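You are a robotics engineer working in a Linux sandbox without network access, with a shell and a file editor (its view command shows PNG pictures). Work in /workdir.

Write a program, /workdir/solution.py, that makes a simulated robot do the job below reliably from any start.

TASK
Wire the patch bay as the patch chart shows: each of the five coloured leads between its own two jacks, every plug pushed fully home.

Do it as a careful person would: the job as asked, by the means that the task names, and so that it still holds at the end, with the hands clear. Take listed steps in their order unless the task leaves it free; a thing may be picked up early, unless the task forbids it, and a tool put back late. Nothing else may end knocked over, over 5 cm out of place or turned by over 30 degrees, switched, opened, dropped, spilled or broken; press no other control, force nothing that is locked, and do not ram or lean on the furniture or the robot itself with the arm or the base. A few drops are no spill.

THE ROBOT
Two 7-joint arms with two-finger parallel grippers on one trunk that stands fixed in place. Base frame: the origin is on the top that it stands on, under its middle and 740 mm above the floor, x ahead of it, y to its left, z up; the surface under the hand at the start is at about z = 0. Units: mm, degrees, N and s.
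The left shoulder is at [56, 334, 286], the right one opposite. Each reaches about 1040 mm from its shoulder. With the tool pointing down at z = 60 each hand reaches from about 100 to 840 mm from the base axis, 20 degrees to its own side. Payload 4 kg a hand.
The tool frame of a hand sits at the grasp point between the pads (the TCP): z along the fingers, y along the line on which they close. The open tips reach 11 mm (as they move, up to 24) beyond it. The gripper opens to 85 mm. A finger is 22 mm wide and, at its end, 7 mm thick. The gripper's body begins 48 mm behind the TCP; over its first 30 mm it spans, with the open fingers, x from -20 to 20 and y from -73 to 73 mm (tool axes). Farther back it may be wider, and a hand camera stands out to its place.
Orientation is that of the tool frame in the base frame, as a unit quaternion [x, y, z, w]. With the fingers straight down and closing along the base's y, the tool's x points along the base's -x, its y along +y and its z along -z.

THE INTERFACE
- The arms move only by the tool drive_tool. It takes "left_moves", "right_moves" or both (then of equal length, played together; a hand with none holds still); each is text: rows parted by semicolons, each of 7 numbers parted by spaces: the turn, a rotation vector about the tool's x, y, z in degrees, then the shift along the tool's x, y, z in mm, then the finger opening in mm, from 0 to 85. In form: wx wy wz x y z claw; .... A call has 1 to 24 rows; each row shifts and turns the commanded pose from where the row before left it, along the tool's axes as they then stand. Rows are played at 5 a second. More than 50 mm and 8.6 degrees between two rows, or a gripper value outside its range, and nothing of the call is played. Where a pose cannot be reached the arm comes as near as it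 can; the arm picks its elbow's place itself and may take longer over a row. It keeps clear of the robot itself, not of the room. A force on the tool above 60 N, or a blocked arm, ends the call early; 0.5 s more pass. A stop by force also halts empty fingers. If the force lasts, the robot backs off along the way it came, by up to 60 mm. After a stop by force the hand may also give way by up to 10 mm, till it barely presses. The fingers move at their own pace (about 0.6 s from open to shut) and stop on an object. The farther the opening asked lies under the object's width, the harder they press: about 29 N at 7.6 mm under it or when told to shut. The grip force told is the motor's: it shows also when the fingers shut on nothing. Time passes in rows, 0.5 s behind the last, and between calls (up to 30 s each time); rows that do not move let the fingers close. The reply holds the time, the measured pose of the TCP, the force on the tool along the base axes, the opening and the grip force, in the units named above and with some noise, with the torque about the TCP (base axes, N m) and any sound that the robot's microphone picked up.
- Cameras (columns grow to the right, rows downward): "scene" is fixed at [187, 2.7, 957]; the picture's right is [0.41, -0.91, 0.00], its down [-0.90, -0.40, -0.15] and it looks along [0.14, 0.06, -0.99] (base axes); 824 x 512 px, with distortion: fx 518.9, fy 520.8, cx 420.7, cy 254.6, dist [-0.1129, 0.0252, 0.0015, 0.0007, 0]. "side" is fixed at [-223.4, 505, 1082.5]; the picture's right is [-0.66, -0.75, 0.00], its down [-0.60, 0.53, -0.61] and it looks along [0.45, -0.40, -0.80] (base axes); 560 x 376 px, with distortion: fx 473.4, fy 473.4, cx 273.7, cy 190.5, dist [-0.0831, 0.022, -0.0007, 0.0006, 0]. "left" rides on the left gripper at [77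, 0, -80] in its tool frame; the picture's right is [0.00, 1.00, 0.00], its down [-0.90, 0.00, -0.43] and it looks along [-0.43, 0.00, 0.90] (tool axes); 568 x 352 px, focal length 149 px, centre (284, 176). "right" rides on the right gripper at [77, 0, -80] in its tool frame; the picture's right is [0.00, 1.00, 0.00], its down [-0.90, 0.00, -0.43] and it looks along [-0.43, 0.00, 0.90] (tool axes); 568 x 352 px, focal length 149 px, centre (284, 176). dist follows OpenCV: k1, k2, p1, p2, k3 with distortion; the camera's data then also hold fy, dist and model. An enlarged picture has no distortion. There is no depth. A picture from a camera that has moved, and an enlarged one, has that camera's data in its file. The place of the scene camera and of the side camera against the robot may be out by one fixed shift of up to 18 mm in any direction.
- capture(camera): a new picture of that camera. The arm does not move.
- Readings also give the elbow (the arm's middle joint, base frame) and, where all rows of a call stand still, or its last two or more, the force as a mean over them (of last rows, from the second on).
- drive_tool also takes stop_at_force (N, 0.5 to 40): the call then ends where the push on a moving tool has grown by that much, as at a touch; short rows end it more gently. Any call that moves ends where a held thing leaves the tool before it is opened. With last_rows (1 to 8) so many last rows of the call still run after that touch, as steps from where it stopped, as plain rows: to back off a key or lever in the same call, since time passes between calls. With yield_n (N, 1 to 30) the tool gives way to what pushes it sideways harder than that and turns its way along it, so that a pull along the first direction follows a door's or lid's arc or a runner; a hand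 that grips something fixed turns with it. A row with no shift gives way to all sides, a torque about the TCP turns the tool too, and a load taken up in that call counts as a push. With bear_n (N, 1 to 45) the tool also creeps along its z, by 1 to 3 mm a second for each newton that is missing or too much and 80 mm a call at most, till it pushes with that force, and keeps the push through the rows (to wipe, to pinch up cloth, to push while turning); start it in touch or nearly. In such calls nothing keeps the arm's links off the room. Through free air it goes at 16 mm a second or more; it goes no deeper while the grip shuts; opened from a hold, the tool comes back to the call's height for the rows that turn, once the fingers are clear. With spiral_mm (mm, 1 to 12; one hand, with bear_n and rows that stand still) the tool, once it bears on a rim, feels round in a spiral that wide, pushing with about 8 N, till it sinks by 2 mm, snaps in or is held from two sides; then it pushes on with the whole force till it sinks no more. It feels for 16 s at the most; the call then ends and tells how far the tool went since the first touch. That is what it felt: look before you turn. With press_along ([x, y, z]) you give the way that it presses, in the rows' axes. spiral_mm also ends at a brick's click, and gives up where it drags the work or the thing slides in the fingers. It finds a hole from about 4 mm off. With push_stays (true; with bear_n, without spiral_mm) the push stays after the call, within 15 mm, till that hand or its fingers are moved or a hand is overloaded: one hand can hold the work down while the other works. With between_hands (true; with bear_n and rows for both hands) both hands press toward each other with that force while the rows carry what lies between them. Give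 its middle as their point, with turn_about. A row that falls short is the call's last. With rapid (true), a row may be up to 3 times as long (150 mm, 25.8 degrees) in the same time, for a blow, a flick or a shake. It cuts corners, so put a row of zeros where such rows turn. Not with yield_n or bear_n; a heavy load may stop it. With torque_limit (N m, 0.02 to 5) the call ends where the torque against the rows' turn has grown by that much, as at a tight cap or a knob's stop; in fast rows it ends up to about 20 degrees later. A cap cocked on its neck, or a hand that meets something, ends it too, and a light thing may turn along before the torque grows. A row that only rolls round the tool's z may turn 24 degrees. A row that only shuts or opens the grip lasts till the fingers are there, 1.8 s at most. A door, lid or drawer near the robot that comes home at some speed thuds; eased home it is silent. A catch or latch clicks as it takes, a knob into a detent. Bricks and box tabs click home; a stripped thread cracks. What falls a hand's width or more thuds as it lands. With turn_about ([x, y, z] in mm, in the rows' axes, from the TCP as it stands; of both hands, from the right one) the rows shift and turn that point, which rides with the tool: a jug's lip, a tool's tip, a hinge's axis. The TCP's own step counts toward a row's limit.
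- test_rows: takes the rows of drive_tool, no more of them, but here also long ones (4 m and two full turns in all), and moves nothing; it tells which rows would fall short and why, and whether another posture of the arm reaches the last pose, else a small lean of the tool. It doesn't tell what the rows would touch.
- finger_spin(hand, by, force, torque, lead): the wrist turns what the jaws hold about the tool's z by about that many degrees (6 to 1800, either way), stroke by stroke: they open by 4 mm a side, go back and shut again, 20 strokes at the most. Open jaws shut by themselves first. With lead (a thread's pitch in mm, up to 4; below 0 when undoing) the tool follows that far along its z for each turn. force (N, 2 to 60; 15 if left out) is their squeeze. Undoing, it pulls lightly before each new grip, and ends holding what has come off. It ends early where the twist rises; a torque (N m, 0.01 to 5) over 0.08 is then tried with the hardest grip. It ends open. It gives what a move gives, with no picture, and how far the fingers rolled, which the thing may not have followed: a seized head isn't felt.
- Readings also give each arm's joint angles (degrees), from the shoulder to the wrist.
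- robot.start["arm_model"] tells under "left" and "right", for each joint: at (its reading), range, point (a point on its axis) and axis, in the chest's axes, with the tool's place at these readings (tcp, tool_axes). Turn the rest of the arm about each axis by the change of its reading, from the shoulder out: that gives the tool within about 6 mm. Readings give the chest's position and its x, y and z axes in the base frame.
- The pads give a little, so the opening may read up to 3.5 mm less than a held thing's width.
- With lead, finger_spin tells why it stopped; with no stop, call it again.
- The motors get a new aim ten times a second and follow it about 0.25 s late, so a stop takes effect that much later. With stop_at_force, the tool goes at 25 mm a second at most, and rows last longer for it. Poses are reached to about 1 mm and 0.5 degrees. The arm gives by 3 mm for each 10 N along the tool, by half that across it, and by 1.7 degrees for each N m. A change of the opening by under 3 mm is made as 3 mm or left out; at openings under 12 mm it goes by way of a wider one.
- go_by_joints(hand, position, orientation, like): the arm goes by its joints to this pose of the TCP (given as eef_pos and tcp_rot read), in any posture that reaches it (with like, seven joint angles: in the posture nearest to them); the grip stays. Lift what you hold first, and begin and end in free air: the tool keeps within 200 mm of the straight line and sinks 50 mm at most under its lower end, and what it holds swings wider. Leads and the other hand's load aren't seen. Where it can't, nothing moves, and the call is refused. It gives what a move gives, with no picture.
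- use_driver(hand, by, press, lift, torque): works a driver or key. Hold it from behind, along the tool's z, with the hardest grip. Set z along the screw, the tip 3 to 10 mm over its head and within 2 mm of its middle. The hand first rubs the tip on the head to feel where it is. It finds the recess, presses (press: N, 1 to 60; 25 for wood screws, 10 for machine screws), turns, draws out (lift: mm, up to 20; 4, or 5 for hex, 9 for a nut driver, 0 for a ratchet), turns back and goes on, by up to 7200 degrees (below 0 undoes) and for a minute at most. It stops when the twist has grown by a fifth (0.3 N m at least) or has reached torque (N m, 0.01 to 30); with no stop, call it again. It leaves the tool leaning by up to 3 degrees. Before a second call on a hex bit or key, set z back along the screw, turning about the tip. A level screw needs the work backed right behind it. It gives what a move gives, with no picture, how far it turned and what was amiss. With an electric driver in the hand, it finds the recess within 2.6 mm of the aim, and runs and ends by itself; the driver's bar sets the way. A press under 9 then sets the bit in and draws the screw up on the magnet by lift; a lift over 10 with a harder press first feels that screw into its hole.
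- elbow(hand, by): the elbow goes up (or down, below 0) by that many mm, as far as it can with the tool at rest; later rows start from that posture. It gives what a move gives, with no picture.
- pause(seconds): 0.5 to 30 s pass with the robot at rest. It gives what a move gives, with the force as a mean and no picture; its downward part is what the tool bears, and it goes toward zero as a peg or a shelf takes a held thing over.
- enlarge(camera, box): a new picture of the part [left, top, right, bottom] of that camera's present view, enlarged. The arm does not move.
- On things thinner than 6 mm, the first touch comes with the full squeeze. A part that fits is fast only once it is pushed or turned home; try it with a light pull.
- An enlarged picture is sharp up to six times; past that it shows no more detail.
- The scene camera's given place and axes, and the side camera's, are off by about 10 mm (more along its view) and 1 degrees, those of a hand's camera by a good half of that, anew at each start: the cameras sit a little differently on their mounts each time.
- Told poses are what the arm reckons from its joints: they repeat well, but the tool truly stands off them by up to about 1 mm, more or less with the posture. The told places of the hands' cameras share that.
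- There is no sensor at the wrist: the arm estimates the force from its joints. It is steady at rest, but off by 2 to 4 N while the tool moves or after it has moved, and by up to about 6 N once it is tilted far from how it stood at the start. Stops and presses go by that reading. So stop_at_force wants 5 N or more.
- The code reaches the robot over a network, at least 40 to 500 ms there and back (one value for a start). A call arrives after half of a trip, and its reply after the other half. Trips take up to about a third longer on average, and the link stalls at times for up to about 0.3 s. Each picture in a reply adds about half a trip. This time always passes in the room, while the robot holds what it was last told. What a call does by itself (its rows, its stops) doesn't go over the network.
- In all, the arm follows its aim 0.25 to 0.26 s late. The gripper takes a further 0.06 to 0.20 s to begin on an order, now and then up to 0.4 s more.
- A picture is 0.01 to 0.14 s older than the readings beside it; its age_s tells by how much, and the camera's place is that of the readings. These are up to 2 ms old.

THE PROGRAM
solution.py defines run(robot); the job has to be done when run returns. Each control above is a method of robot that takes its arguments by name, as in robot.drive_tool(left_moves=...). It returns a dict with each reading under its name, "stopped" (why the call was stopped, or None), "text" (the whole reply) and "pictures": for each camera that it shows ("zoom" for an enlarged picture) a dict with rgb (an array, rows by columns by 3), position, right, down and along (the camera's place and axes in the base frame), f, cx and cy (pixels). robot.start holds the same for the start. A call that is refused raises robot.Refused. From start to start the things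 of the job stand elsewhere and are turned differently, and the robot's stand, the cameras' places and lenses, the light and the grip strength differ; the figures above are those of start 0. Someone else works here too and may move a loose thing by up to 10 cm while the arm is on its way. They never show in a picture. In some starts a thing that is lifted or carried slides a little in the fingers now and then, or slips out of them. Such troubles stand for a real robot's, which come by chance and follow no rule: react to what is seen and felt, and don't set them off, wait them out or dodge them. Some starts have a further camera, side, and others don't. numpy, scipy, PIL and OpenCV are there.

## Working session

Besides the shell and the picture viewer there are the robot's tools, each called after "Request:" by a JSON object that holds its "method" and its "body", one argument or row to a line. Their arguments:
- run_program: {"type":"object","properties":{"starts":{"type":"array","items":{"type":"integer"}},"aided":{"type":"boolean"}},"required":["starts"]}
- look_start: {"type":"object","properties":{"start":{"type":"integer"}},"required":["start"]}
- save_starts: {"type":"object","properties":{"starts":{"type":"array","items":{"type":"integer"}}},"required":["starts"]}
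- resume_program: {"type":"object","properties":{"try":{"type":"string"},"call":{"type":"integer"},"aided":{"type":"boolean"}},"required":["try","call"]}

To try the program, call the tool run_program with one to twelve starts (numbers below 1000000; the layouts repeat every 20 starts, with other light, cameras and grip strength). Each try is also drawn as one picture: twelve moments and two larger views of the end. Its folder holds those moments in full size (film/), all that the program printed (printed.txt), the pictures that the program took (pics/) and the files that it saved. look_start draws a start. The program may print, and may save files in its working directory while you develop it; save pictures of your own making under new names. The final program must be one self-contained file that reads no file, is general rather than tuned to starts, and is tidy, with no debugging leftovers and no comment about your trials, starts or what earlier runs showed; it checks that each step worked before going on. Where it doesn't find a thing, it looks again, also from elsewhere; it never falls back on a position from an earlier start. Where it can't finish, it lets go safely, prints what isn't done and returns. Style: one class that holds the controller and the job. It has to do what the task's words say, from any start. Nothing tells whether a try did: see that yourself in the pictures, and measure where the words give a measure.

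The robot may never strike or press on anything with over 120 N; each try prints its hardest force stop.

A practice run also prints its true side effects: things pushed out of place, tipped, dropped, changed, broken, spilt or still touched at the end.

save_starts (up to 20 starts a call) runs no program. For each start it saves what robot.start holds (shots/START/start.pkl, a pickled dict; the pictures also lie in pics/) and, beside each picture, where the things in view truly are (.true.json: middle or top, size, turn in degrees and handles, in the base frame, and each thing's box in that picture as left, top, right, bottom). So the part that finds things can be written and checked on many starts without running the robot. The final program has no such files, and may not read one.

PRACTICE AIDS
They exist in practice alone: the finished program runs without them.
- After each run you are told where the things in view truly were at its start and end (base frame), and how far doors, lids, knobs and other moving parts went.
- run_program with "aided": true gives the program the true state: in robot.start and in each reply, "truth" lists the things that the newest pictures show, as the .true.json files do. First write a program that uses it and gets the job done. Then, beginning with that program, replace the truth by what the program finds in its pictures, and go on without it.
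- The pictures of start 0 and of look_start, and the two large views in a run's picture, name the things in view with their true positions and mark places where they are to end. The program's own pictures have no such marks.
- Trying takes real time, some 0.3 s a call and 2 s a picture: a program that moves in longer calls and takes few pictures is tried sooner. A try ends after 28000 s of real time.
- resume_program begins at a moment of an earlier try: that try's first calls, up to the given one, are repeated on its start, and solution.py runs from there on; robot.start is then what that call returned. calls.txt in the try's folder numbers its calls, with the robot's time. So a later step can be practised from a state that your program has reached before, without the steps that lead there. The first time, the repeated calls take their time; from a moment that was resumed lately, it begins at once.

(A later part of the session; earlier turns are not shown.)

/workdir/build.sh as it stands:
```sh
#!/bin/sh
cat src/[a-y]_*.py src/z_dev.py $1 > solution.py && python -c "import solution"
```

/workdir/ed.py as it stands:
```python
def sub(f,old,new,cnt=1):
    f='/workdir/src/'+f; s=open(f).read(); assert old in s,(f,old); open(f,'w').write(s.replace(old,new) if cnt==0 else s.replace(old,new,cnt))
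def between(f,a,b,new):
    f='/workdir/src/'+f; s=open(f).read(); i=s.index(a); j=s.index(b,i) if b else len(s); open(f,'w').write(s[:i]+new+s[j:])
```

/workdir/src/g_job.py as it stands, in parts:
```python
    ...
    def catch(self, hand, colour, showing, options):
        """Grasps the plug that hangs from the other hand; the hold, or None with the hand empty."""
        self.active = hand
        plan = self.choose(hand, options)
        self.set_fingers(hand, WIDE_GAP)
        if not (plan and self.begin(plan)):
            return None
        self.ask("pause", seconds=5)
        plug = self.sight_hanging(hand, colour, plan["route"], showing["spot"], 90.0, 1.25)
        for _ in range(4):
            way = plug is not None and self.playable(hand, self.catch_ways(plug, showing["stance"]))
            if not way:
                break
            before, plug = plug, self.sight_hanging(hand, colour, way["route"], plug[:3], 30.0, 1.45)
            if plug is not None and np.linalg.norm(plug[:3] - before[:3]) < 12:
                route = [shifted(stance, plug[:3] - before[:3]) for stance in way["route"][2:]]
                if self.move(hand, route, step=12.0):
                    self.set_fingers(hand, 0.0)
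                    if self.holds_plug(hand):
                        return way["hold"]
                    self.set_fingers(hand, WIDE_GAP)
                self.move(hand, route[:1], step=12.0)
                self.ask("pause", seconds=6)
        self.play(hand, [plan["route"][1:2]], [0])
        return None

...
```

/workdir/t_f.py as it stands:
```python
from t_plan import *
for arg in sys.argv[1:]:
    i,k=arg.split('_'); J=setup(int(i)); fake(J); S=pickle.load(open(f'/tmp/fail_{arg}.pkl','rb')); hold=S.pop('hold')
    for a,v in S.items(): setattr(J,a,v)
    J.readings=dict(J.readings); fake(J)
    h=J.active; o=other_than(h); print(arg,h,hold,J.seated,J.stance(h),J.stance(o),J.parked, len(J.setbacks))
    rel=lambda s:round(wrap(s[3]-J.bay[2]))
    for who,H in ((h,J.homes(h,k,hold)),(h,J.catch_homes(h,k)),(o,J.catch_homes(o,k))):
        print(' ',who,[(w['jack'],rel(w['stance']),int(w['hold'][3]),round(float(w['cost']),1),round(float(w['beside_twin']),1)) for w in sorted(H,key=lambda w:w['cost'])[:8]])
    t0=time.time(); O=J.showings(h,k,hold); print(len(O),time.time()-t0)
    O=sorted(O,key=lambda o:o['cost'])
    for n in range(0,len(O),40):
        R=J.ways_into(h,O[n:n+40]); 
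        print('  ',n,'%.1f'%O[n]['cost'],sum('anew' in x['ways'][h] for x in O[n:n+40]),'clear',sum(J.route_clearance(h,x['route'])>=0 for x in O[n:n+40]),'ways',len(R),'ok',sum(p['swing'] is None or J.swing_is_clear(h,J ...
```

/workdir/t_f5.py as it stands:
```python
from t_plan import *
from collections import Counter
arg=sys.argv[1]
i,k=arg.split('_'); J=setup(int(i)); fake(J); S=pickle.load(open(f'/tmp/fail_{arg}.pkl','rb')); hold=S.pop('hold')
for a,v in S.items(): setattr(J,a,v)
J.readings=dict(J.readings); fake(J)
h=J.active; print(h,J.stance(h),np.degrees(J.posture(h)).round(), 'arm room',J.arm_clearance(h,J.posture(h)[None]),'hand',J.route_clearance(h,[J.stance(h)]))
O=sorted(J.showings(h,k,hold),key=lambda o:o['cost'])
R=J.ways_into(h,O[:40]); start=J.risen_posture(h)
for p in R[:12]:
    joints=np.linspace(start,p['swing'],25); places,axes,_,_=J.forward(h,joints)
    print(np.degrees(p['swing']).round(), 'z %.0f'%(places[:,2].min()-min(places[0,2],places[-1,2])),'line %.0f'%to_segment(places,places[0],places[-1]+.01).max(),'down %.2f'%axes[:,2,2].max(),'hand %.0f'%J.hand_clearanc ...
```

```bash
cd /workdir; export OMP_NUM_THREADS=1 OPENBLAS_NUM_THREADS=1; python t_f.py 5_red; python t_f5.py 5_red; tail -7 /tmp/p1.txt; tail -4 /tmp/p2.txt
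```

```text
5_red left [-1.68  0.   22.7  55.    0.  ] {8: 'green', 3: 'green', 11: 'white', 1: 'white'} [529.09 579.51 480.   138.    -0.   -45.  ] [ 247.78 -149.97  400.    -12.     -0.      0.  ] {'right'} 9
  left [(0, -165, 55, 0.0, 0.0), (0, -150, 55, 0.0, 0.0), (0, -135, 55, 0.0, 0.0), (0, -120, 55, 0.0, 0.0), (10, -120, 55, 0.2, 0.2), (0, -105, 55, 0.3, 0.3), (0, -180, 55, 0.6, 0.6), (0, -90, 55, 0.9, 0.9)]
  left [(0, -180, 45, 0.0, 0.0), (0, -165, 45, 0.0, 0.0), (0, 165, 45, 0.0, 0.0), (0, -150, 45, 0.0, 0.0), (0, -135, 45, 0.0, 0.0), (0, -120, 45, 0.1, 0.1), (0, -105, 45, 0.4, 0.4), (10, -120, 45, 0.4, 0.4)]
  right [(10, 105, 35, 3.8, 3.8)]
773 1.8562281131744385
   0 7.7 0 clear 40 ways 216 ok 209
   40 9.6 0 clear 39 ways 209 ok 193
   80 10.1 0 clear 39 ways 190 ok 180
   120 10.7 0 clear 37 ways 166 ok 150
   160 11.3 0 clear 39 ways 158 ok 149
   200 12.4 22 clear 40 ways 184 ok 177
   240 14.2 40 clear 40 ways 208 ok 200
   280 14.8 40 clear 40 ways 215 ok 201
   320 15.1 40 clear 40 ways 219 ok 208
   360 15.5 40 clear 40 ways 194 ok 180
   400 15.7 40 clear 40 ways 198 ok 179
   440 15.9 40 clear 38 ways 180 ok 168
   480 16.2 40 clear 40 ways 193 ok 175
   520 16.4 40 clear 40 ways 175 ok 162
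   560 16.7 40 clear 38 ways 156 ok 148
   600 17.0 40 clear 40 ways 175 ok 161
   640 17.3 40 clear 39 ways 162 ok 152
   680 17.8 40 clear 40 ways 161 ok 151
   720 18.4 40 clear 40 ways 142 ok 119
   760 19.9 13 clear 13 ways 48 ok 32
left [529.09 579.51 480.   138.    -0.   -45.  ] [-47.  27.  11.  57. -50. 100. -89.] arm room [164.08] hand 376.51496230158745
  red    l c0.5 a55 r0 h-90 lift480 FAILED ValueError('too many  57s
  blue   r c1.4 a55 r0 h-100 lift480 | show first r j2 c6.1 35/-103 z165 s-45 sw | catch c0.6 -103>-103 a45  | in2 75  | in7 -105 SETB9 15s
  yellow l c1.3 a45 r0 h-97 lift480 | show first l j6 c1.0 -120/62 z245 s-45 sw | catch c3.3 22>22 a45  | in6 -120  | in5 60  15s
start 11
  green  l c2.8 a66 r0 h-11 lift480 | show first l j8 c2.1 -120/66 z165 s-10 sw | catch c3.9 26>26 a45  | in8 -120  | in3 60  21s
  white  l c5.6 a90 r0 h-68 lift480 | show first l j1 c5.6 -120/39 z245 s-45 | catch c2.5 19>19 a45 | show first r j11 c0.9 60/-126 z165 s-45 | catch c0.4 -126>-126 a45  | in11 60  | in1 -135  29s
  red    l c4.2 a66 r0 h-69 lift480 | show first l j0 c4.3 -135/39 z165 s-45 | catch c6.1 39>39 a35  | in0 -135  | in10 75 SETB1 17s
  white  l c1.3 a55 r4 h-118 lift480 | show first l j1 c0.5 -150/28 z165 s-45 | catch c2.5 28>28 a45  | in1 -150  | in11 30  19s
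  red    l c0.7 a45 r0 h-94 lift480 | show first l j0 c1.3 -120/55 z245 s-45 | catch c4.4 15>15 a45  | in0 -120  | in10 90  21s
  green  l c0.8 a45 r0 h-8 lift420 | show first l j8 c1.5 -135/55 z245 s-45 sw | catch c3.7 15>15 a45  | in8 -135  | in3 60  15s
  blue   r c1.6 a55 r0 h-116 lift480 | show first r j2 c2.8 35/-110 z245 s-45 sw | catch c0.9 -110>-130 a45  | in2 75  | in7 -120  13sTraceback (most recent call last):
  File "/workdir/t_f5.py", line 11, in <module>
    joints=np.linspace(start,p['swing'],25); places,axes,_,_=J.forward(h,joints)
    delta = np.subtract(stop, start, dtype=type(dt))
TypeError: unsupported operand type(s) for -: 'NoneType' and 'float'
```

```bash
cd /workdir; sleep 240; cut -c1-170 /tmp/h1.txt
```

```text
(no output)
```

```bash
cd /workdir; ps aux | grep -E "t_hang|t_plan" | head; sleep 200; cut -c1-170 /tmp/h1.txt
```

```text
agent     9315  0.0  0.0   4320  2640 ?        S    21:31   0:00 grep -E t_hang|t_plan
start40 75 green 90.0  tilt 3/3 fit 0.76 edges 2.18 [2.17, 2.17, 2.17, 2.17, 2.17, 2.17, 2.17, 2.18] err [-1.59  1.07  2.44] 8.9s
start40 79 green 30.0  tilt 3/3 fit 0.89 edges 2.23 [2.22, 2.22, 2.22, 2.22, 2.22, 2.23, 2.23, 2.23] err [-0.98  0.88  2.86] 10.1s
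start40 129 blue 90.0  tilt 3/3 fit 0.65 edges 2.32 [2.32, 2.32, 2.32, 2.32, 2.32, 2.32, 2.32, 2.32] err [-2.26 -0.4   2.14] 9.7s
start40 133 blue 30.0  tilt 3/3 fit 0.74 edges 2.38 [2.38, 2.38, 2.38, 2.38, 2.38, 2.38, 2.38, 2.38] err [-1.4   0.2   2.59] 9.6s
start40 177 red 90.0  tilt 3/3 fit 1.11 edges 2.21 [2.21, 2.21, 2.21, 2.21, 2.21, 2.21, 2.21, 2.21] err [-0.13 -0.03 -1.76] 9.5s
start40 181 red 30.0  tilt 3/3 fit 1.14 edges 2.22 [2.22, 2.22, 2.22, 2.22, 2.22, 2.22, 2.22, 2.22] err [-0.13 -0.24 -1.46] 8.5s
start40 228 white 90.0  tilt 49/49 fit 0.49 edges 2.17 [2.17, 2.17, 2.17, 2.17, 2.17, 2.17, 2.17, 2.17] err [-3.75  0.61  2.16] 8.3s
start40 238 white 90.0  tilt 45/45 fit 0.45 edges 2.14 [2.13, 2.14, 2.14, 2.14, 2.14, 2.14, 2.14, 2.14] err [-2.05  2.29  1.58] 8.6s
start40 242 white 30.0  tilt 45/45 fit 0.65 edges 2.38 [2.38, 2.38, 2.38, 2.38, 2.38, 2.38, 2.38, 2.38] err [-0.07  1.42  2.05] 7.9s
start40 313 yellow 90.0  tilt 4/4 fit 1.01 edges 2.24 [2.24, 2.24, 2.24, 2.24, 2.24, 2.24, 2.24, 2.24] err [-0.22  0.49 -2.02] 8.8s
start40 317 yellow 30.0  tilt 4/4 fit 1.10 edges 2.22 [2.22, 2.22, 2.22, 2.22, 2.22, 2.22, 2.22, 2.22] err [ 0.41 -0.59 -0.99] 6.1s
start40 336 yellow 90.0  tilt 20/21 fit 0.89 edges 2.51 [2.51, 2.51, 2.51, 2.51, 2.51, 2.51, 2.51, 2.51] err [-2.48 -0.47  1.58] 8.4s
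start40 340 yellow 30.0  tilt 21/21 fit 0.92 edges 2.37 [2.37, 2.37, 2.37, 2.37, 2.37, 2.37, 2.37, 2.37] err [-1.46  1.7   2.76] 9.1s
start45 87 white 90.0  tilt 3/3 fit 0.84 edges 2.43 [2.43, 2.43, 2.43, 2.43, 2.43, 2.43, 2.43, 2.43] err [ 1.23 -1.07 -1.51] 8.5s
start45 91 white 30.0  tilt 3/3 fit 0.97 edges 2.36 [2.36, 2.36, 2.36, 2.36, 2.36, 2.36, 2.36, 2.36] err [ 1.13 -1.03 -1.38] 5.9s
start45 151 red 90.0  tilt 3/3 fit 1.07 edges 2.00 [2.0, 2.0, 2.0, 2.0, 2.0, 2.0, 2.0, 2.0] err [ 1.35 -1.02 -1.59] 8.0s
start45 155 red 30.0  tilt 3/3 fit 1.12 edges 2.26 [2.26, 2.26, 2.26, 2.26, 2.26, 2.26, 2.26, 2.26] err [ 1.27 -1.34 -1.77] 6.5s
start45 208 green 90.0  tilt 3/3 fit 0.99 edges 2.11 [2.11, 2.11, 2.11, 2.11, 2.11, 2.11, 2.11, 2.11] err [ 1.63 -0.37 -1.49] 8.0s
start45 212 green 30.0  tilt 3/3 fit 1.12 edges 1.99 [1.96, 1.99, 1.99, 1.99, 1.99, 1.99, 1.99, 1.99] err [ 1.47 -0.98 -1.36] 7.3s
start45 263 blue 90.0  tilt 2/3 fit 0.85 edges 2.16 [2.16, 2.16, 2.16, 2.16, 2.16, 2.16, 2.16, 2.16] err [-0.47  1.73  0.42] 8.3s
start45 267 blue 30.0  tilt 3/3 fit 0.93 edges 2.25 [2.25, 2.25, 2.25, 2.25, 2.25, 2.25, 2.25, 2.25] err [-0.26  1.09  0.71] 8.9s
start45 339 yellow 90.0  tilt 3/3 fit 1.02 edges 2.30 [2.3, 2.3, 2.3, 2.3, 2.3, 2.3, 2.3, 2.3] err [ 1.9  -0.3  -2.07] 8.8s
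start45 343 yellow 30.0  tilt 3/3 fit 1.07 edges 2.32 [2.32, 2.32, 2.32, 2.32, 2.32, 2.32, 2.32, 2.32] err [ 1.9  -0.32 -1.89] 7.7s
start46 64 green 90.0  tilt 3/4 fit 0.78 edges 2.17 [2.16, 2.17, 2.17, 2.17, 2.17, 2.17, 2.17, 2.17] err [-1.72 -2.43 -0.45] 8.3s
start46 68 green 30.0  tilt 4/4 fit 0.87 edges 2.28 [2.28, 2.28, 2.28, 2.28, 2.28, 2.28, 2.28, 2.28] err [-1.06 -0.39  0.47] 8.8s
start46 119 blue 90.0  tilt 2/3 fit 0.63 edges 1.50 [1.35, 1.41, 1.5, 1.5, 1.5, 1.5, 1.5, 1.5] err [ 0.5  -5.25  2.03] 8.7s
start46 123 blue 30.0  tilt 3/3 fit 1.07 edges 2.03 [2.03, 2.03, 2.03, 2.03, 2.03, 2.03, 2.03, 2.03] err [ 0.38 -0.46  0.15] 6.7s
start46 127 blue 30.0  tilt 3/3 fit 1.07 edges 2.00 [2.0, 2.0, 2.0, 2.0, 2.0, 2.0, 2.0, 2.0] err [ 0.83 -1.45  0.28] 6.5s
start46 175 red 90.0  tilt 3/3 fit 1.09 edges 2.03 [2.02, 2.02, 2.02, 2.03, 2.03, 2.03, 2.03, 2.03] err [ 1.47  0.24 -0.34] 8.3s
start46 179 red 30.0  tilt 4/3 fit 1.11 edges 2.07 [1.39, 2.07, 2.07, 2.07, 2.07, 2.07, 2.07, 2.07] err [ 1.26 -0.63 -0.17] 6.6s
start46 210 red 90.0  tilt 33/32 fit 0.79 edges 2.32 [2.32, 2.32, 2.32, 2.32, 2.32, 2.32, 2.32, 2.32] err [-1.19 -1.64  0.48] 7.7s
start46 214 red 30.0  tilt 32/32 fit 0.97 edges 2.66 [2.66, 2.66, 2.66, 2.66, 2.66, 2.66, 2.66, 2.66] err [-0.88 -0.24  0.94] 8.8s
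start46 307 white 90.0  tilt 7/7 fit 0.66 edges 2.18 [2.16, 2.18, 2.18, 2.18, 2.18, 2.18, 2.18, 2.18] err [ 2.22 -0.27  0.51] 8.1s
start46 311 white 30.0  tilt 6/7 fit 0.66 edges 2.14 [2.14, 2.14, 2.14, 2.14, 2.14, 2.14, 2.14, 2.14] err [ 1.89 -0.94  0.23] 6.5s
start46 379 yellow 90.0  tilt 5/5 fit 1.00 edges 2.17 [2.16, 2.16, 2.17, 2.17, 2.17, 2.17, 2.17, 2.17] err [ 0.84 -1.25 -0.26] 7.6s
start46 383 yellow 30.0  tilt 5/5 fit 1.13 edges 2.25 [2.24, 2.24, 2.24, 2.24, 2.24, 2.24, 2.24, 2.25] err [ 1.16 -1.02 -0.56] 6.6s
start46 402 yellow 90.0  tilt 24/24 fit 0.93 edges 2.58 [2.58, 2.58, 2.58, 2.58, 2.58, 2.58, 2.58, 2.58] err [-1.24 -1.14  0.13] 8.2s
start46 406 yellow 30.0  tilt 24/24 fit 0.92 edges 2.58 [2.58, 2.58, 2.58, 2.58, 2.58, 2.58, 2.58, 2.58] err [-0.52  0.1   0.76] 8.2s
start28 75 white 90.0  tilt 22/24 fit 0.90 edges 2.33 [2.33, 2.33, 2.33, 2.33, 2.33, 2.33, 2.33, 2.33] err [ 1.57 -1.16 -1.38] 8.3s
start28 79 white 30.0  tilt 24/24 fit 1.13 edges 2.56 [2.56, 2.56, 2.56, 2.56, 2.56, 2.56, 2.56, 2.56] err [ 1.17 -0.24 -1.27] 6.7s
start28 129 red 90.0  tilt 3/4 fit 1.09 edges 2.17 [2.17, 2.17, 2.17, 2.17, 2.17, 2.17, 2.17, 2.17] err [ 1.84 -0.25 -0.73] 8.1s
start28 133 red 30.0  tilt 3/4 fit 1.13 edges 2.33 [2.33, 2.33, 2.33, 2.33, 2.33, 2.33, 2.33, 2.33] err [ 1.18 -0.94 -0.55] 7.2s
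start28 182 green 90.0  tilt 3/4 fit 0.99 edges 2.14 [1.61, 1.63, 2.14, 2.14, 2.14, 2.14, 2.14, 2.14] err [ 1.56  0.13 -0.97] 8.1s
start28 186 green 30.0  tilt 3/4 fit 1.12 edges 2.10 [1.4, 2.1, 2.1, 2.1, 2.1, 2.1, 2.1, 2.1] err [ 1.15 -0.79 -0.58] 6.4s
start28 232 blue 90.0  tilt 3/3 fit 0.70 edges 2.28 [2.28, 2.28, 2.28, 2.28, 2.28, 2.28, 2.28, 2.28] err [ 0.84 -0.82 -0.11] 8.5s
start28 236 blue 30.0  tilt 3/3 fit 0.83 edges 2.38 [1.83, 2.38, 2.38, 2.38, 2.38, 2.38, 2.38, 2.38] err [ 0.72 -0.34  0.37] 8.9s
start28 255 blue 90.0  tilt 31/32 fit 0.53 edges 1.83 [1.82, 1.83, 1.83, 1.83, 1.83, 1.83, 1.83, 1.83] err [ 1.65  0.06 -0.75] 8.6s
start28 266 blue 90.0  tilt 31/32 fit 0.55 edges 1.92 [1.92, 1.92, 1.92, 1.92, 1.92, 1.92, 1.92, 1.92] err [ 1.41  0.58 -1.34] 8.0s
start28 279 blue 90.0  tilt 31/32 fit 0.57 edges 1.81 [1.49, 1.81, 1.81, 1.81, 1.81, 1.81, 1.81, 1.81] err [ 1.55 -0.62 -0.21] 8.1s
start28 283 blue 30.0  tilt 32/32 fit 0.84 edges 2.61 [2.6, 2.61, 2.61, 2.61, 2.61, 2.61, 2.61, 2.61] err [ 1.2  -1.68 -0.49] 8.2s
start28 335 yellow 90.0  tilt 35/35 fit 1.00 edges 2.43 [2.42, 2.42, 2.42, 2.42, 2.42, 2.42, 2.42, 2.43] err [ 0.86  0.33 -1.22] 5.3s
start28 339 yellow 30.0  tilt 34/35 fit 1.09 edges 2.41 [2.41, 2.41, 2.41, 2.41, 2.41, 2.41, 2.41, 2.41] err [ 1.72  0.14 -1.98] 4.4s
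start28 360 yellow 90.0  tilt 12/12 fit 0.87 edges 2.16 [2.16, 2.16, 2.16, 2.16, 2.16, 2.16, 2.16, 2.16] err [ 0.91 12.45  5.22] 7.1s
start28 364 yellow 30.0  tilt 11/12 fit 0.96 edges 2.42 [2.42, 2.42, 2.42, 2.42, 2.42, 2.42, 2.42, 2.42] err [0.31 0.76 0.64] 7.2s
start28 368 yellow 30.0  tilt 11/12 fit 1.01 edges 2.35 [2.35, 2.35, 2.35, 2.35, 2.35, 2.35, 2.35, 2.35] err [0.37 0.85 0.73] 7.3s
start30 63 green 90.0  tilt 3/3 fit 0.74 edges 2.10 [1.99, 2.02, 2.1, 2.1, 2.1, 2.1, 2.1, 2.1] err [-1.99 -0.62 -0.27] 6.3s
start30 67 green 30.0  tilt 3/3 fit 0.83 edges 2.26 [2.26, 2.26, 2.26, 2.26, 2.26, 2.26, 2.26, 2.26] err [-1.53 -0.15  0.39] 5.1s
start30 88 green 90.0  tilt 30/29 fit 1.07 edges 2.12 [2.12, 2.12, 2.12, 2.12, 2.12, 2.12, 2.12, 2.12] err [ 0.24  1.04 -0.92] 5.3s
start30 92 green 30.0  tilt 29/29 fit 1.11 edges 2.14 [2.14, 2.14, 2.14, 2.14, 2.14, 2.14, 2.14, 2.14] err [ 0.45  0.83 -1.4 ] 4.4s
start30 135 blue 90.0  tilt 3/4 fit 0.55 edges 2.20 [2.2, 2.2, 2.2, 2.2, 2.2, 2.2, 2.2, 2.2] err [-1.67  0.34 -0.19] 5.0s
start30 139 blue 30.0  tilt 4/4 fit 0.67 edges 2.27 [1.75, 2.27, 2.27, 2.27, 2.27, 2.27, 2.27, 2.27] err [-1.25  0.3   0.17] 5.2s
start30 185 red 90.0  tilt 4/3 fit 1.09 edges 2.18 [2.18, 2.18, 2.18, 2.18, 2.18, 2.18, 2.18, 2.18] err [ 0.53  1.63 -1.44] 4.8s
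start30 189 red 30.0  tilt 4/3 fit 1.15 edges 2.16 [2.16, 2.16, 2.16, 2.16, 2.16, 2.16, 2.16, 2.16] err [ 0.36  1.51 -1.19]
```

```bash
cd /workdir; cat > /tmp/e2.py <<'EOF'
from ed import *
sub('g_job.py','showing["spot"], 90.0, 1.25)','showing["spot"], 90.0, 1.3)')
sub('g_job.py','plug[:3], 30.0, 1.45)','plug[:3], 30.0, 1.6)')
EOF
PYTHONPATH=. python /tmp/e2.py; ./build.sh; python -c "import ast;ast.parse(open('solution.py').read())"
```

```text
(no output)
```

Request:
{"method": "run_program", "body": {
  "starts": [41,43,44,47,49,51,52,53,54,55,56,57],
  "aided": true
}}

```text
start 41: the program ran to its end; ended at 1027 s after 400 calls; force stops 0; side effects: none; picture: runs/036_start41/film.png
truly, at the start (base frame, mm): red patch lead middle [521.0, 441.0, 3.0]; red plug middle [476.0, 532.0, 7.0], turned -172.0 degrees; red plug middle [437.0, 526.0, 7.0], turned -172.0 degrees; yellow patch lead middle [305.0, 82.0, 3.0]; yellow plug middle [218.0, 167.0, 7.0], turned -125.0 degrees; yellow plug middle [195.0, 135.0, 7.0], turned -125.0 degrees; blue patch lead middle [218.0, 52.0, 3.0]; blue plug middle [122.0, 127.0, 7.0], turned -118.0 degrees; blue plug middle [103.0, 91.0, 7.0], turned -118.0 degrees; green patch lead middle [533.0, 132.0, 3.0]; green plug middle [428.0, 69.0, 7.0], turned -49.0 degrees; green plug middle [455.0, 39.0, 7.0], turned -49.0 degrees; white patch lead middle [545.0, 294.0, 3.0]; white plug middle [524.0, 414.0, 7.0], turned -161.0 degrees; white plug middle [486.0, 401.0, 7.0], turned -159.0 degrees; patch chart middle [574.0, -30.0, 133.0], turned -134.0 degrees
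truly, at the end (base frame, mm): red patch lead middle [400.0, 251.0, 94.0]; red plug middle [456.0, 313.0, 60.0], turned 166.0 degrees; red plug middle [319.0, 224.0, 60.0], turned -159.0 degrees; yellow patch lead middle [339.0, 266.0, 133.0]; yellow plug middle [330.0, 164.0, 60.0], turned 67.0 degrees; yellow plug middle [420.0, 344.0, 60.0], turned -165.0 degrees; blue patch lead middle [341.0, 273.0, 126.0]; blue plug middle [406.0, 253.0, 60.0], turned 39.0 degrees; blue plug middle [394.0, 314.0, 60.0], turned -162.0 degrees; green patch lead middle [427.0, 244.0, 87.0]; green plug middle [369.0, 284.0, 60.0], turned -178.0 degrees; green plug middle [381.0, 223.0, 60.0], turned 7.0 degrees; white patch lead middle [339.0, 267.0, 95.0]; white plug middle [294.0, 195.0, 60.0], turned 171.0 degrees; white plug middle [431.0, 283.0, 60.0], turned 9.0 degrees
2.21] true tilt 3 err [ 0.4 -0.8 -0.6]
[236 t648 r1532]   caught angle 45.0 head 21 [ -2.6 -47.2]
[247 t664 r1567]   ENTER [-3. -0.] [ 0.1 -9.2] 8 [ 374.8  254.1 -131.1] [63.0, -0.05, 0.09] [ 0.4  0.5  0.7 -5.1  0.3] 1.43 tilt 5.2 true 0 dcentre [-1.3 -0.2 -0.5]
[249 t668 r1574]   push [-1.6 14.8  0. ] 8 head -135 [ 0.4  0.5  0.7 -5.1  0.3] 1.43 tilt 5.2 true 0 dcentre [-1.3 -0.2 -0.5]
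[262 t688 r1614]   PUSH FAILED [ 2.6 23.3  0. ] 3 head 60 [-0.8  1.2 -0.2  0.1  0.1] 1.40 tilt 0.2 true 0 dcentre [0.  0.5 0.8]
[273 t711 r1650]   push [ 0.2 10.6  0. ] 3 head 60 [-1.8  1.  -0.5  0.7 -0.5] 1.38 tilt 0.8 true 0 dcentre [0.1 0.9 0.7]
[275 t716 r1654] WIRE blue
[275 t716 r1657]  pick right cost 1.1 angle 45.0 roll 0.0 head -77 swing
[291 t776 r1721]  show right first right {'r': (2, 75, 45, ''), 'l': (7, -120, 45, '')} cost 3.1 heads 35/-105 z 245 slant -45 swing 
[298 t789 r1742]   hang  off [17.5 13.  11.1] tilt 3 fit 0.69 edges 2.34 [2.34, 2.34, 2.34, 2.34, 2.34, 2.34, 2.34, 2.34] true tilt 3 err [-0.5  1.4  0.1]
[302 t800 r1761]   hang  off [ 0.9 -0.3  0.4] tilt 4 fit 0.80 edges 2.18 [2.18, 2.18, 2.18, 2.18, 2.18, 2.18, 2.18, 2.18] true tilt 3 err [0.1 1.1 0.5]
[304 t811 r1769]   caught angle 45.0 head -105 [ -3.3 -44.8]
[316 t828 r1808]   push [-1.7 16.2  0. ] 2 head 75 [ 1.7  1.3  2.2  0.1 -0.3] 1.46 tilt 0.3 true 0 dcentre [0.1 1.1 1.2]
[327 t847 r1846]   push [ 0.2 17.6  0. ] 7 head -120 [-0.9 -0.1  0.  -1.3  0.9] 1.52 tilt 1.4 true 2 dcentre [-0.9 -0.4  0. ]
[329 t852 r1852] WIRE yellow
[329 t852 r1853]  pick left cost 1.4 angle 55.0 roll 0.0 head -83 swing
[348 t914 r1928]  show left first left {'l': (6, -120, 55, ''), 'r': (5, 60, 45, '')} cost 1.5 heads -120/61 z 245 slant -45 swing 
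[356 t928 r1950]   hang  off [11.3 10.3  9.2] tilt 2 fit 1.09 edges 2.47 [2.47, 2.47, 2.47, 2.47, 2.47, 2.47, 2.47, 2.47] true tilt 3 err [-0.7 -0.5 -1.8]
[360 t940 r1972]   hang  off [ 0.  -0.1  0.2] tilt 2 fit 1.14 edges 2.52 [2.52, 2.52, 2.52, 2.52, 2.52, 2.52, 2.52, 2.52] true tilt 3 err [-0.7 -0.6 -1.6]
[362 t952 r1983]   caught angle 45.0 head 21 [  0.4 -47.3]
[372 t968 r2016]   push [ 0.4 16.5  0. ] 6 head -120 [ 0.4  0.4 -0.5  0.9  0.7] 1.55 tilt 1.1 true 1 dcentre [-1.2 -0.3 -0.9]
[382 t988 r2053]   push [ 0.9 10.1  0. ] 5 head 60 [-0.8  1.  -0.7  0.   0.2] 1.42 tilt 0.6 true 1 dcentre [0.3 0.9 0.5]
[399 t1021 r2086] inspect 11:-3/0.88 1:-1/0.60 0:0/0.78 10:0/0.71 8:0/0.67 3:0/0.83 2:0/0.71 7:0/0.48 6:0/0.75 5:0/0.92   
[400 t1027 r2090] END seated 10 places 6

start 43: the program ran to its end; ended at 1503 s after 719 calls; force stops 0; side effects: none; picture: runs/036_start43/film.png
truly, at the start (base frame, mm): red patch lead middle [367.0, 328.0, 3.0]; red plug middle [245.0, 336.0, 7.0], turned -84.0 degrees; red plug middle [249.0, 296.0, 7.0], turned -84.0 degrees; yellow patch lead middle [367.0, -161.0, 3.0]; yellow plug middle [248.0, -136.0, 7.0], turned -93.0 degrees; yellow plug middle [246.0, -175.0, 7.0], turned -93.0 degrees; blue patch lead middle [259.0, -231.0, 3.0]; blue plug middle [144.0, -191.0, 7.0], turned -100.0 degrees; blue plug middle [137.0, -231.0, 7.0], turned -100.0 degrees; green patch lead middle [414.0, 123.0, 3.0]; green plug middle [370.0, 9.0, 7.0], turned -11.0 degrees; green plug middle [410.0, 1.0, 7.0], turned -11.0 degrees; white patch lead middle [321.0, 250.0, 3.0]; white plug middle [199.0, 257.0, 7.0], turned -84.0 degrees; white plug middle [204.0, 217.0, 7.0], turned -84.0 degrees; patch chart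 middle [586.0, 69.0, 133.0], turned -91.0 degrees
truly, at the end (base frame, mm): red patch lead middle [206.0, 73.0, 99.0]; red plug middle [222.0, -18.0, 60.0], turned 146.0 degrees; red plug middle [250.0, 143.0, 60.0], turned 43.0 degrees; yellow patch lead middle [270.0, 61.0, 84.0]; yellow plug middle [202.0, 137.0, 60.0], turned -150.0 degrees; yellow plug middle [274.0, -51.0, 60.0], turned 19.0 degrees; blue patch lead middle [40.0, -708.0, 21.0]; blue plug middle [-10.0, -591.0, 7.0], turned -133.0 degrees; blue plug middle [61.0, -630.0, 8.0], turned 142.0 degrees; green patch lead middle [195.0, 32.0, 85.0]; green plug middle [212.0, 59.0, 60.0], turned -53.0 degrees; green plug middle [264.0, 27.0, 60.0], turned 129.0 degrees; white patch lead middle [283.0, 7.0, 91.0]; white plug middle [226.0, -57.0, 60.0], turned -116.0 degrees; white plug middle [254.0, 104.0, 60.0], turned -69.0 degrees; patch bay middle [238.0, 43.0, 27.0], turned -83.0 degrees
8 -0.5]
[488 t1164 r2452]   push [ 0.  14.8  0. ] 8 head 45 [-1.   1.   0.1  0.5  0.3] 1.40 tilt 0.5 true 0 dcentre [0.3 0.9 2. ]
[499 t1185 r2482] inspect 5:0/0.57 6:0/1.00 1:0/0.83 11:0/0.66 10:0/0.98 0:0/0.78 3:0/0.89 8:0/0.86   
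[499 t1185 r2482] WIRE blue
[504 t1193 r2490] survey right [225. -39.]  
[510 t1199 r2497] survey right [-221.  -39.]  
[515 t1206 r2503] survey right [ 42. 129.]  
[520 t1211 r2509] survey right [   2. -148.]  
[525 t1215 r2514] survey right [2. 1.]  
[530 t1221 r2519] survey right [-186.  109.]  
[535 t1228 r2526] survey right [234. 109.]  
[541 t1235 r2534] survey right [-177. -167.]  
[547 t1243 r2541] survey right [ 180. -168.]  
[552 t1250 r2548] survey right [380. -29.]  b[501,-238,9,116,8]
[558 t1259 r2557] survey right [ 501. -238.]  b[503,-239,9,115,6] b[554,-270,8,146,-2]
[558 t1259 r2558]  pick right cost 0.0 angle 45.0 roll 0.0 head 146 
    !! call 569 heard: thud, thud
[570 t1297 r2604]   LAID DOWN [ 567.7 -279.2  473.6]
[570 t1297 r2604] WIRE blue
[576 t1307 r2613] survey right [225. -41.]  
[582 t1313 r2622] survey right [-225.  -42.]  
[588 t1320 r2628] survey right [ 41. 127.]  
[593 t1327 r2635] survey right [   2. -151.]  
[598 t1333 r2641] survey right [ 1. -2.]  
[603 t1340 r2647] survey right [-188.  106.]  
[609 t1346 r2652]   BAY True [ 0.8 -4.4  0. ] 0.46
[609 t1346 r2653] survey right [228. 107.]  
[615 t1353 r2661] survey right [-181. -174.]  
[620 t1362 r2666] survey right [ 181. -170.]  
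[625 t1368 r2672] survey right [380. -29.]  
[631 t1376 r2677]   BAY True [1.3 4.3 0.3] 0.34
[631 t1376 r2678] survey right [-376.  -34.]  
[637 t1382 r2683] survey right [   2. -281.]  
[637 t1382 r2683]  NO PICK []
[637 t1382 r2683] WIRE blue
[642 t1388 r2688] survey right [224. -42.]  
[648 t1394 r2694] survey right [-222.  -42.]  
[654 t1400 r2700] survey right [ 41. 127.]  
[659 t1406 r2706] survey right [   0. -150.]  
[664 t1411 r2712] survey right [ 0. -2.]  
[669 t1419 r2719] survey right [-189.  107.]  
[674 t1425 r2725] survey right [227. 108.]  
[681 t1435 r2736] survey right [-183. -173.]  
[687 t1443 r2744] survey right [ 179. -169.]  
[692 t1449 r2749] survey right [379. -29.]  
[698 t1457 r2757]   BAY True [2.7 4.6 0.1] 0.38
[698 t1457 r2757] survey right [-377.  -33.]  
[704 t1463 r2763] survey right [   1. -280.]  
[704 t1463 r2763]  NO PICK []
[718 t1502 r2793] inspect 5:0/0.71 6:0/1.02 1:-1/0.82 11:-2/0.65 10:0/1.00 0:0/0.86 3:0/0.82 8:0/0.85   
DEV CAP
[718 t1502 r2793] END seated 8 places 11

start 44: the program ran to its end; ended at 976 s after 382 calls; force stops 0; side effects: none; picture: runs/036_start44/film.png
truly, at the start (base frame, mm): red patch lead middle [295.0, 377.0, 2.0]; red plug middle [177.0, 345.0, 7.0], turned -64.0 degrees; red plug middle [194.0, 309.0, 7.0], turned -64.0 degrees; yellow patch lead middle [356.0, -155.0, 3.0]; yellow plug middle [235.0, -141.0, 7.0], turned -87.0 degrees; yellow plug middle [237.0, -181.0, 7.0], turned -87.0 degrees; blue patch lead middle [398.0, -231.0, 3.0]; blue plug middle [277.0, -216.0, 7.0], turned -88.0 degrees; blue plug middle [279.0, -256.0, 7.0], turned -88.0 degrees; green patch lead middle [372.0, 120.0, 3.0]; green plug middle [394.0, -1.0, 7.0], turned 25.0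 degrees; green plug middle [430.0, 16.0, 7.0], turned 25.0 degrees; white patch lead middle [434.0, 251.0, 3.0]; white plug middle [333.0, 267.0, 7.0], turned -75.0 degrees; white plug middle [343.0, 228.0, 7.0], turned -75.0 degrees; patch chart middle [572.0, 73.0, 133.0], turned -90.0 degrees
truly, at the end (base frame, mm): red patch lead middle [256.0, 96.0, 116.0]; red plug middle [256.0, 31.0, 60.0], turned 34.0 degrees; red plug middle [299.0, 189.0, 60.0], turned -57.0 degrees; yellow patch lead middle [233.0, 82.0, 118.0]; yellow plug middle [305.0, -6.0, 60.0], turned 39.0 degrees; yellow plug middle [251.0, 188.0, 60.0], turned -167.0 degrees; blue patch lead middle [226.0, 104.0, 105.0]; blue plug middle [252.0, 149.0, 60.0], turned 90.0 degrees; blue plug middle [301.0, 111.0, 60.0], turned -166.0 degrees; green patch lead middle [301.0, 145.0, 128.0]; green plug middle [253.0, 110.0, 60.0], turned 163.0 degrees; green plug middle [303.0, 72.0, 60.0], turned 32.0 degrees; white patch lead middle [231.0, 76.0, 108.0]; white plug middle [257.0, -8.0, 60.0], turned -91.0 degrees; white plug middle [300.0, 150.0, 60.0], turned 166.0 degrees
err [-1.3 -1.4 -0.7]
[238 t658 r1561]   caught angle 35.0 head 36 [  3.3 -33.6]
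[251 t675 r1601]   PUSH FAILED [-3.5 20.1  0. ] 0 head 165 [0.5 0.5 1.7 0.5 1. ] 1.35 tilt 1.2 true 1 dcentre [0.5 0.5 1.6]
[254 t678 r1612]   LINE UP FAILED 0 [248.8  51.4 -98.9] [35.0, -1.68, 0.13] [-3.6  0.3 -3.2 -0.5  0.2] 1.39 tilt 0.6 true 1 dcentre [0.4 0.9 1. ] 13.5
[254 t678 r1612]   HAND OVER
[259 t694 r1641]  show right first left {'l': (0, 165, 45, ''), 'r': (10, 75, 35, '')} cost 4.2 heads 29/165 z 251 slant -45  
[266 t706 r1672]   hang  off [-24.4   9.2  12.4] tilt 42 fit 0.92 edges 2.01 [1.33, 1.43, 2.01, 2.01, 2.01, 2.01, 2.01, 2.01] true tilt 40 err [-1.2 -0.1 -0.8]
[270 t716 r1706]   hang  off [ 1.7 -0.3 -0. ] tilt 40 fit 1.07 edges 2.38 [2.37, 2.38, 2.38, 2.38, 2.38, 2.38, 2.38, 2.38] true tilt 40 err [ 0.2 -1.  -1.1]
[272 t730 r1714]   caught angle 55.0 head 145 [-20.  -17.7]
[285 t747 r1748]   PUSH FAILED [ 0.3 27.5  0. ] 0 head 165 [-0.5  0.8  1.  -1.8  0.4] 1.43 tilt 1.5 true 2 dcentre [0.  0.9 2. ]
[298 t771 r1795]   push [-1.8 24.1  0. ] 0 head 165 [-1.9  0.5  0.1 -3.4  0.5] 1.45 tilt 3.7 true 4 dcentre [0.8 0.7 1.2]
[305 t782 r1823]   BAY True [28.8 37.1 10.4] 0.57
[312 t796 r1848]   push [-0.3 12.4  0. ] 10 head 75 [ 1.  -0.1  0.9  0.7  0.4] 1.27 tilt 0.1 true 1 dcentre [-1.1 -0.2  1.5]
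[314 t800 r1853] WIRE yellow
[314 t800 r1855]  pick right cost 0.5 angle 45.0 roll 0.0 head -90 
    !! refused after call 326 go_by_joints it found no way there; nothing moved {'position': [268.51, -60.49, 471.4], 'like': [-19.89, 26.71, -101.35, 73.85, 17.0, 100.69, -15.26]}
[331 t855 r1926]  show right first right {'r': (5, 30, 45, ''), 'l': (6, 165, 45, '')} cost 3.1 heads 30/159 z 245 slant -45 swing 
[338 t868 r1950]   hang  off [12.6  1.7  8.1] tilt 4 fit 0.85 edges 2.48 [2.48, 2.48, 2.48, 2.48, 2.48, 2.48, 2.48, 2.48] true tilt 3 err [-0.1 -0.4 -0.9]
[342 t881 r1976]   hang  off [-0.1 -0.1  0. ] tilt 4 fit 0.90 edges 2.48 [2.48, 2.48, 2.48, 2.48, 2.48, 2.48, 2.48, 2.48] true tilt 3 err [-0.1 -0.5 -0.8]
[344 t894 r1986]   caught angle 45.0 head 158 [ -3.6 -45.5]
[354 t909 r2018]   push [ 0.3 13.6  0. ] 5 head 30 [-0.1  0.2  0.6  3.2 -0.2] 1.32 tilt 2.9 true 3 dcentre [-0.4  0.9  0.6]
[364 t929 r2060]   push [-0.7 13.6  0. ] 6 head 165 [ 0.7  0.7 -0.   0.8  0.3] 1.36 tilt 0.7 true 0 dcentre [0.3 0.2 0.9]
[378 t967 r2103] inspect 3:0/0.83 8:0/0.37 7:0/0.68 2:0/0.68 1:0/0.35 11:0/0.84 0:0/0.92 10:0/0.76 5:0/0.98 6:0/0.70   
[381 t976 r2110] END seated 10 places 5

start 47: the program ran to its end; ended at 1003 s after 417 calls; force stops 0; side effects: none; picture: runs/036_start47/film.png
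truly, at the start (base frame, mm): red patch lead middle [539.0, 453.0, 3.0]; red plug middle [481.0, 556.0, 7.0], turned -150.0 degrees; red plug middle [446.0, 536.0, 7.0], turned -150.0 degrees; yellow patch lead middle [213.0, 90.0, 7.0]; yellow plug middle [170.0, 205.0, 7.0], turned -150.0 degrees; yellow plug middle [132.0, 181.0, 7.0], turned -150.0 degrees; blue patch lead middle [183.0, 92.0, 3.0]; blue plug middle [79.0, 155.0, 7.0], turned -110.0 degrees; blue plug middle [64.0, 117.0, 7.0], turned -114.0 degrees; green patch lead middle [496.0, 160.0, 3.0]; green plug middle [395.0, 92.0, 7.0], turned -47.0 degrees; green plug middle [422.0, 63.0, 7.0], turned -47.0 degrees; white patch lead middle [584.0, 352.0, 3.0]; white plug middle [501.0, 441.0, 7.0], turned -128.0 degrees; white plug middle [476.0, 410.0, 7.0], turned -128.0 degrees; patch chart middle [528.0, -39.0, 133.0], turned -128.0 degrees
truly, at the end (base frame, mm): red patch lead middle [371.0, 281.0, 106.0]; red plug middle [326.0, 212.0, 60.0], turned 135.0 degrees; red plug middle [476.0, 275.0, 60.0], turned 174.0 degrees; yellow patch lead middle [370.0, 246.0, 157.0]; yellow plug middle [446.0, 312.0, 60.0], turned -49.0 degrees; yellow plug middle [327.0, 150.0, 60.0], turned 27.0 degrees; blue patch lead middle [473.0, 255.0, 140.0]; blue plug middle [416.0, 287.0, 60.0], turned -126.0 degrees; blue plug middle [417.0, 225.0, 60.0], turned -58.0 degrees; green patch lead middle [328.0, 225.0, 123.0]; green plug middle [387.0, 200.0, 61.0], turned -27.0 degrees; green plug middle [386.0, 262.0, 60.0], turned -174.0 degrees; white patch lead middle [384.0, 187.0, 82.0]; white plug middle [447.0, 250.0, 60.0], turned 155.0 degrees; white plug middle [296.0, 187.0, 60.0], turned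 28.0 degrees; patch chart middle [528.0, -39.0, 133.0], turned -128.0 degrees
[291 t734 r1757]  show left first left {'l': (7, -135, 45, ''), 'r': (2, 75, 45, '')} cost 2.1 heads -135/44 z 165 slant -45  
[298 t745 r1779]   hang  off [-19.1  -4.3  26.2] tilt 33 fit 0.61 edges 1.80 [1.8, 1.8, 1.8, 1.8, 1.8, 1.8, 1.8, 1.8] true tilt 34 err [-5.1  2.4 -4.2]
[302 t756 r1793]   hang  off [ 0.7 -0.9  1. ] tilt 33 fit 0.90 edges 1.95 [1.94, 1.95, 1.95, 1.95, 1.95, 1.95, 1.95, 1.95] true tilt 34 err [-3.3  3.1 -3.1]
[304 t765 r1799]   caught angle 35.0 head 64 [ 28.7 -52.6]
[314 t780 r1834]   push [ 0.4 14.9  0. ] 7 head -135 [ 0.5 -0.3  0.5 -1.   0. ] 1.46 tilt 0.9 true 1 dcentre [-0.9 -0.4  1.5]
[326 t800 r1878]   push [-0.9 14.5  0. ] 2 head 90 [-0.8 -1.  -2.4  0.9  0.4] 1.16 tilt 0.8 true 1 dcentre [-1.4 -1.4  4.3]
[329 t805 r1886] WIRE yellow
[329 t805 r1887]  pick right cost 1.1 angle 45.0 roll 0.0 head -98 swing
[337 t822 r1900]   TAKE FAILED [(329, 24, 260, ''), (330, 24, 260, ''), (333, 24, 96, ''), (334, 24, 95, ''), (336, 24, 95, '')] [137.4 174.8   1.1 120.1   1.1]
[342 t829 r1909] survey right [ 230. -111.]  y[227,-113,8,-98,-3] y[183,-107,8,-101,-2]
[342 t829 r1909] WIRE yellow
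[342 t829 r1911]  pick right cost 0.8 angle 45.0 roll -4.0 head -101 
[348 t837 r1925]   TAKE FAILED [(339, 24, 280, ''), (341, 24, 280, ''), (343, 24, 94, ''), (344, 24, 95, ''), (346, 24, 97, '')] [176.4 196.7   3.6 119.1   0. ]
[353 t847 r1935] survey right [ 183. -106.]  y[183,-107,8,-99,-3] y[226,-113,7,-98,0]
[353 t847 r1935] WIRE yellow
[353 t847 r1937]  pick right cost 5.9 angle 45.0 roll 0.0 head -98 
[366 t894 r2005]  show right first right {'r': (5, 75, 45, ''), 'l': (6, -120, 45, '')} cost 1.3 heads 75/-122 z 165 slant -45 swing 
[373 t906 r2025]   hang  off [-21.7  34.6  18.6] tilt 3 fit 0.94 edges 2.20 [1.83, 2.19, 2.2, 2.2, 2.2, 2.2, 2.2, 2.2] true tilt 3 err [-2.3 -0.3 -0.3]
[377 t915 r2040]   hang  off [ 0.2  0.7 -0.3] tilt 3 fit 1.00 edges 2.53 [1.72, 2.52, 2.52, 2.52, 2.53, 2.53, 2.53, 2.53] true tilt 3 err [-1.9 -0.3 -0.6]
[379 t925 r2051]   caught angle 45.0 head -142 [ -3.3 -46.4]
[389 t940 r2085]   push [0.3 8.5 0. ] 5 head 75 [ 0.8 -1.4  0.8  1.5  0.7] 1.35 tilt 1.5 true 0 dcentre [ 0.7 -2.6  3.3]
[396 t948 r2105]   BAY True [-2.7  4.5  1.7] 0.42
[400 t960 r2121]   push [ 0.1 16.6  0. ] 6 head -120 [ 0.9 -0.1  0.1  0.8  0.5] 1.43 tilt 0.8 true 0 dcentre [-1.8 -0.3  2.1]
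[416 t999 r2164] inspect 11:0/0.64 1:-3/0.37 0:0/0.79 10:0/0.61 8:0/0.84 3:0/0.77 7:0/0.67 2:0/0.68 5:0/0.79 6:0/0.87   
[417 t1003 r2168] END seated 10 places 8

start 49: the program ran to its end; ended at 840 s after 320 calls; force stops 0; side effects: none; picture: runs/036_start49/film.png
truly, at the start (base frame, mm): red patch lead middle [294.0, 308.0, 3.0]; red plug middle [182.0, 351.0, 7.0], turned -106.0 degrees; red plug middle [171.0, 313.0, 7.0], turned -106.0 degrees; yellow patch lead middle [310.0, -143.0, 3.0]; yellow plug middle [188.0, -133.0, 7.0], turned -85.0 degrees; yellow plug middle [192.0, -173.0, 7.0], turned -85.0 degrees; blue patch lead middle [426.0, -225.0, 3.0]; blue plug middle [306.0, -218.0, 7.0], turned -74.0 degrees; blue plug middle [317.0, -256.0, 7.0], turned -74.0 degrees; green patch lead middle [387.0, 144.0, 3.0]; green plug middle [411.0, 22.0, 7.0], turned 19.0 degrees; green plug middle [442.0, 39.0, 7.0], turned 17.0 degrees; white patch lead middle [411.0, 191.0, 5.0]; white plug middle [312.0, 268.0, 7.0], turned -120.0 degrees; white plug middle [299.0, 227.0, 7.0], turned -119.0 degrees; patch chart middle [587.0, -69.0, 133.0], turned -90.0 degrees
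truly, at the end (base frame, mm): red patch lead middle [212.0, 52.0, 107.0]; red plug middle [220.0, -26.0, 60.0], turned -107.0 degrees; red plug middle [271.0, 129.0, 61.0], turned 69.0 degrees; yellow patch lead middle [195.0, 24.0, 100.0]; yellow plug middle [267.0, -66.0, 60.0], turned -29.0 degrees; yellow plug middle [223.0, 130.0, 60.0], turned 128.0 degrees; blue patch lead middle [188.0, 52.0, 104.0]; blue plug middle [269.0, 51.0, 60.0], turned 64.0 degrees; blue plug middle [222.0, 91.0, 60.0], turned 169.0 degrees; green patch lead middle [281.0, 70.0, 82.0]; green plug middle [222.0, 52.0, 60.0], turned -138.0 degrees; green plug middle [269.0, 12.0, 61.0], turned 27.0 degrees; white patch lead middle [195.0, 26.0, 107.0]; white plug middle [219.0, -65.0, 60.0], turned 31.0 degrees; white plug middle [270.0, 90.0, 60.0], turned -130.0 degrees
02, 2.02, 2.02, 2.02, 2.02] true tilt 3 err [-1.3 -0.3  0.5]
[184 t515 r1328]   caught angle 45.0 head 133 [ -1.1 -40.1]
[194 t530 r1356]   push [-0.4 11.9  0. ] 11 head 30 [ 0.5  1.1  0.4  0.3 -0.6] 1.40 tilt 0.8 true 1 dcentre [1.  0.7 0.5]
[204 t550 r1391]   push [-0.1 13.5  0. ] 1 head 135 [ 1.6  0.3 -0.5 -2.3  1.2] 1.36 tilt 2.3 true 2 dcentre [-0.   0.6 -0.1]
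[206 t554 r1396] WIRE yellow
[206 t554 r1397]  pick left cost 0.5 angle 45.0 roll 0.0 head -82 
    !! refused after call 218 go_by_joints it found no way there; nothing moved {'position': [292.98, -79.48, 454.88], 'like': [21.71, 36.13, -62.07, 47.98, 8.58, 106.89, -8.32]}
[223 t607 r1463]  show left first left {'l': (6, 135, 45, ''), 'r': (5, 30, 45, '')} cost 1.9 heads 135/21 z 245 slant -45 swing 
[230 t621 r1492]   hang  off [ 2.8 -9.   9.9] tilt 3 fit 1.02 edges 2.15 [2.15, 2.15, 2.15, 2.15, 2.15, 2.15, 2.15, 2.15] true tilt 3 err [ 0.2 -0.9 -0.1]
[234 t631 r1518]   hang  off [-1.4 -0.  -0.4] tilt 3 fit 1.14 edges 2.09 [2.09, 2.09, 2.09, 2.09, 2.09, 2.09, 2.09, 2.09] true tilt 3 err [-1.  -0.9 -0.5]
[236 t641 r1525]   caught angle 45.0 head 22 [  2.5 -44.7]
[246 t656 r1555]   push [-0.  15.3  0. ] 6 head 135 [-1.5  0.8  0.2  0.8 -0.3] 1.47 tilt 0.7 true 1 dcentre [-1.   1.3  0.7]
[256 t675 r1587]   push [-0.5 14.   0. ] 5 head 30 [ 0.2  0.9 -0.7  1.1 -0.6] 1.16 tilt 1.1 true 0 dcentre [0.1 0.7 0.9]
[258 t679 r1591] WIRE red
[258 t679 r1592]  pick right cost 1.1 angle 45.0 roll 0.0 head -105 
[272 t738 r1681]  show right first right {'r': (0, 75, 45, ''), 'l': (10, -120, 35, '')} cost 7.7 heads 35/-172 z 165 slant -45 swing 
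[279 t750 r1711]   hang  off [-37.7  16.4  12.9] tilt 1 fit 0.81 edges 2.17 [2.16, 2.17, 2.17, 2.17, 2.17, 2.17, 2.17, 2.17] true tilt 2 err [-1.5  1.  -0.1]
[283 t761 r1740]   hang  off [-0.  -0.6  0.1] tilt 3 fit 0.94 edges 2.25 [2.25, 2.25, 2.25, 2.25, 2.25, 2.25, 2.25, 2.25] true tilt 2 err [-1.3  0.4 -0. ]
[285 t773 r1748]   caught angle 35.0 head 168 [ -0.4 -33.8]
[296 t788 r1777]   push [-3.2 11.7  0. ] 0 head 75 [ 0.6  0.6  2.4  0.6 -1.2] 1.36 tilt 1.2 true 1 dcentre [-0.1  0.9  0.5]
[301 t801 r1795]   HOLD  [ 1.1  0.2 -0.8  0.3  1.2] 1.13 tilt 1.2 true 0 dcentre [-0.1  0.   0.2]
[306 t810 r1818]   push [-0.2 15.5  0. ] 10 head 105 [ 1.1  0.2 -0.8  0.3  1.2] 1.13 tilt 1.2 true 0 dcentre [-0.1  0.   0.2]
[317 t830 r1845] inspect 3:0/0.68 8:0/0.60 7:0/0.65 2:0/0.78 11:-1/0.40 1:0/0.41 6:0/0.84 5:0/0.83 0:0/0.84 10:0/0.84   
[319 t840 r1852] END seated 10 places 5

start 51: the program ran to its end; ended at 1027 s after 414 calls; force stops 0; side effects: none; picture: runs/036_start51/film.png
truly, at the start (base frame, mm): red patch lead middle [661.0, 556.0, 3.0]; red plug middle [562.0, 626.0, 7.0], turned -115.0 degrees; red plug middle [544.0, 590.0, 7.0], turned -115.0 degrees; yellow patch lead middle [402.0, 97.0, 3.0]; yellow plug middle [331.0, 192.0, 7.0], turned -133.0 degrees; yellow plug middle [304.0, 164.0, 7.0], turned -133.0 degrees; blue patch lead middle [261.0, 196.0, 3.0]; blue plug middle [206.0, 305.0, 7.0], turned -125.0 degrees; blue plug middle [183.0, 273.0, 7.0], turned -125.0 degrees; green patch lead middle [603.0, 297.0, 3.0]; green plug middle [491.0, 248.0, 7.0], turned -57.0 degrees; green plug middle [513.0, 215.0, 7.0], turned -57.0 degrees; white patch lead middle [723.0, 371.0, 3.0]; white plug middle [622.0, 439.0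, 7.0], turned -114.0 degrees; white plug middle [606.0, 403.0, 7.0], turned -114.0 degrees; patch chart middle [607.0, 73.0, 133.0], turned -133.0 degrees
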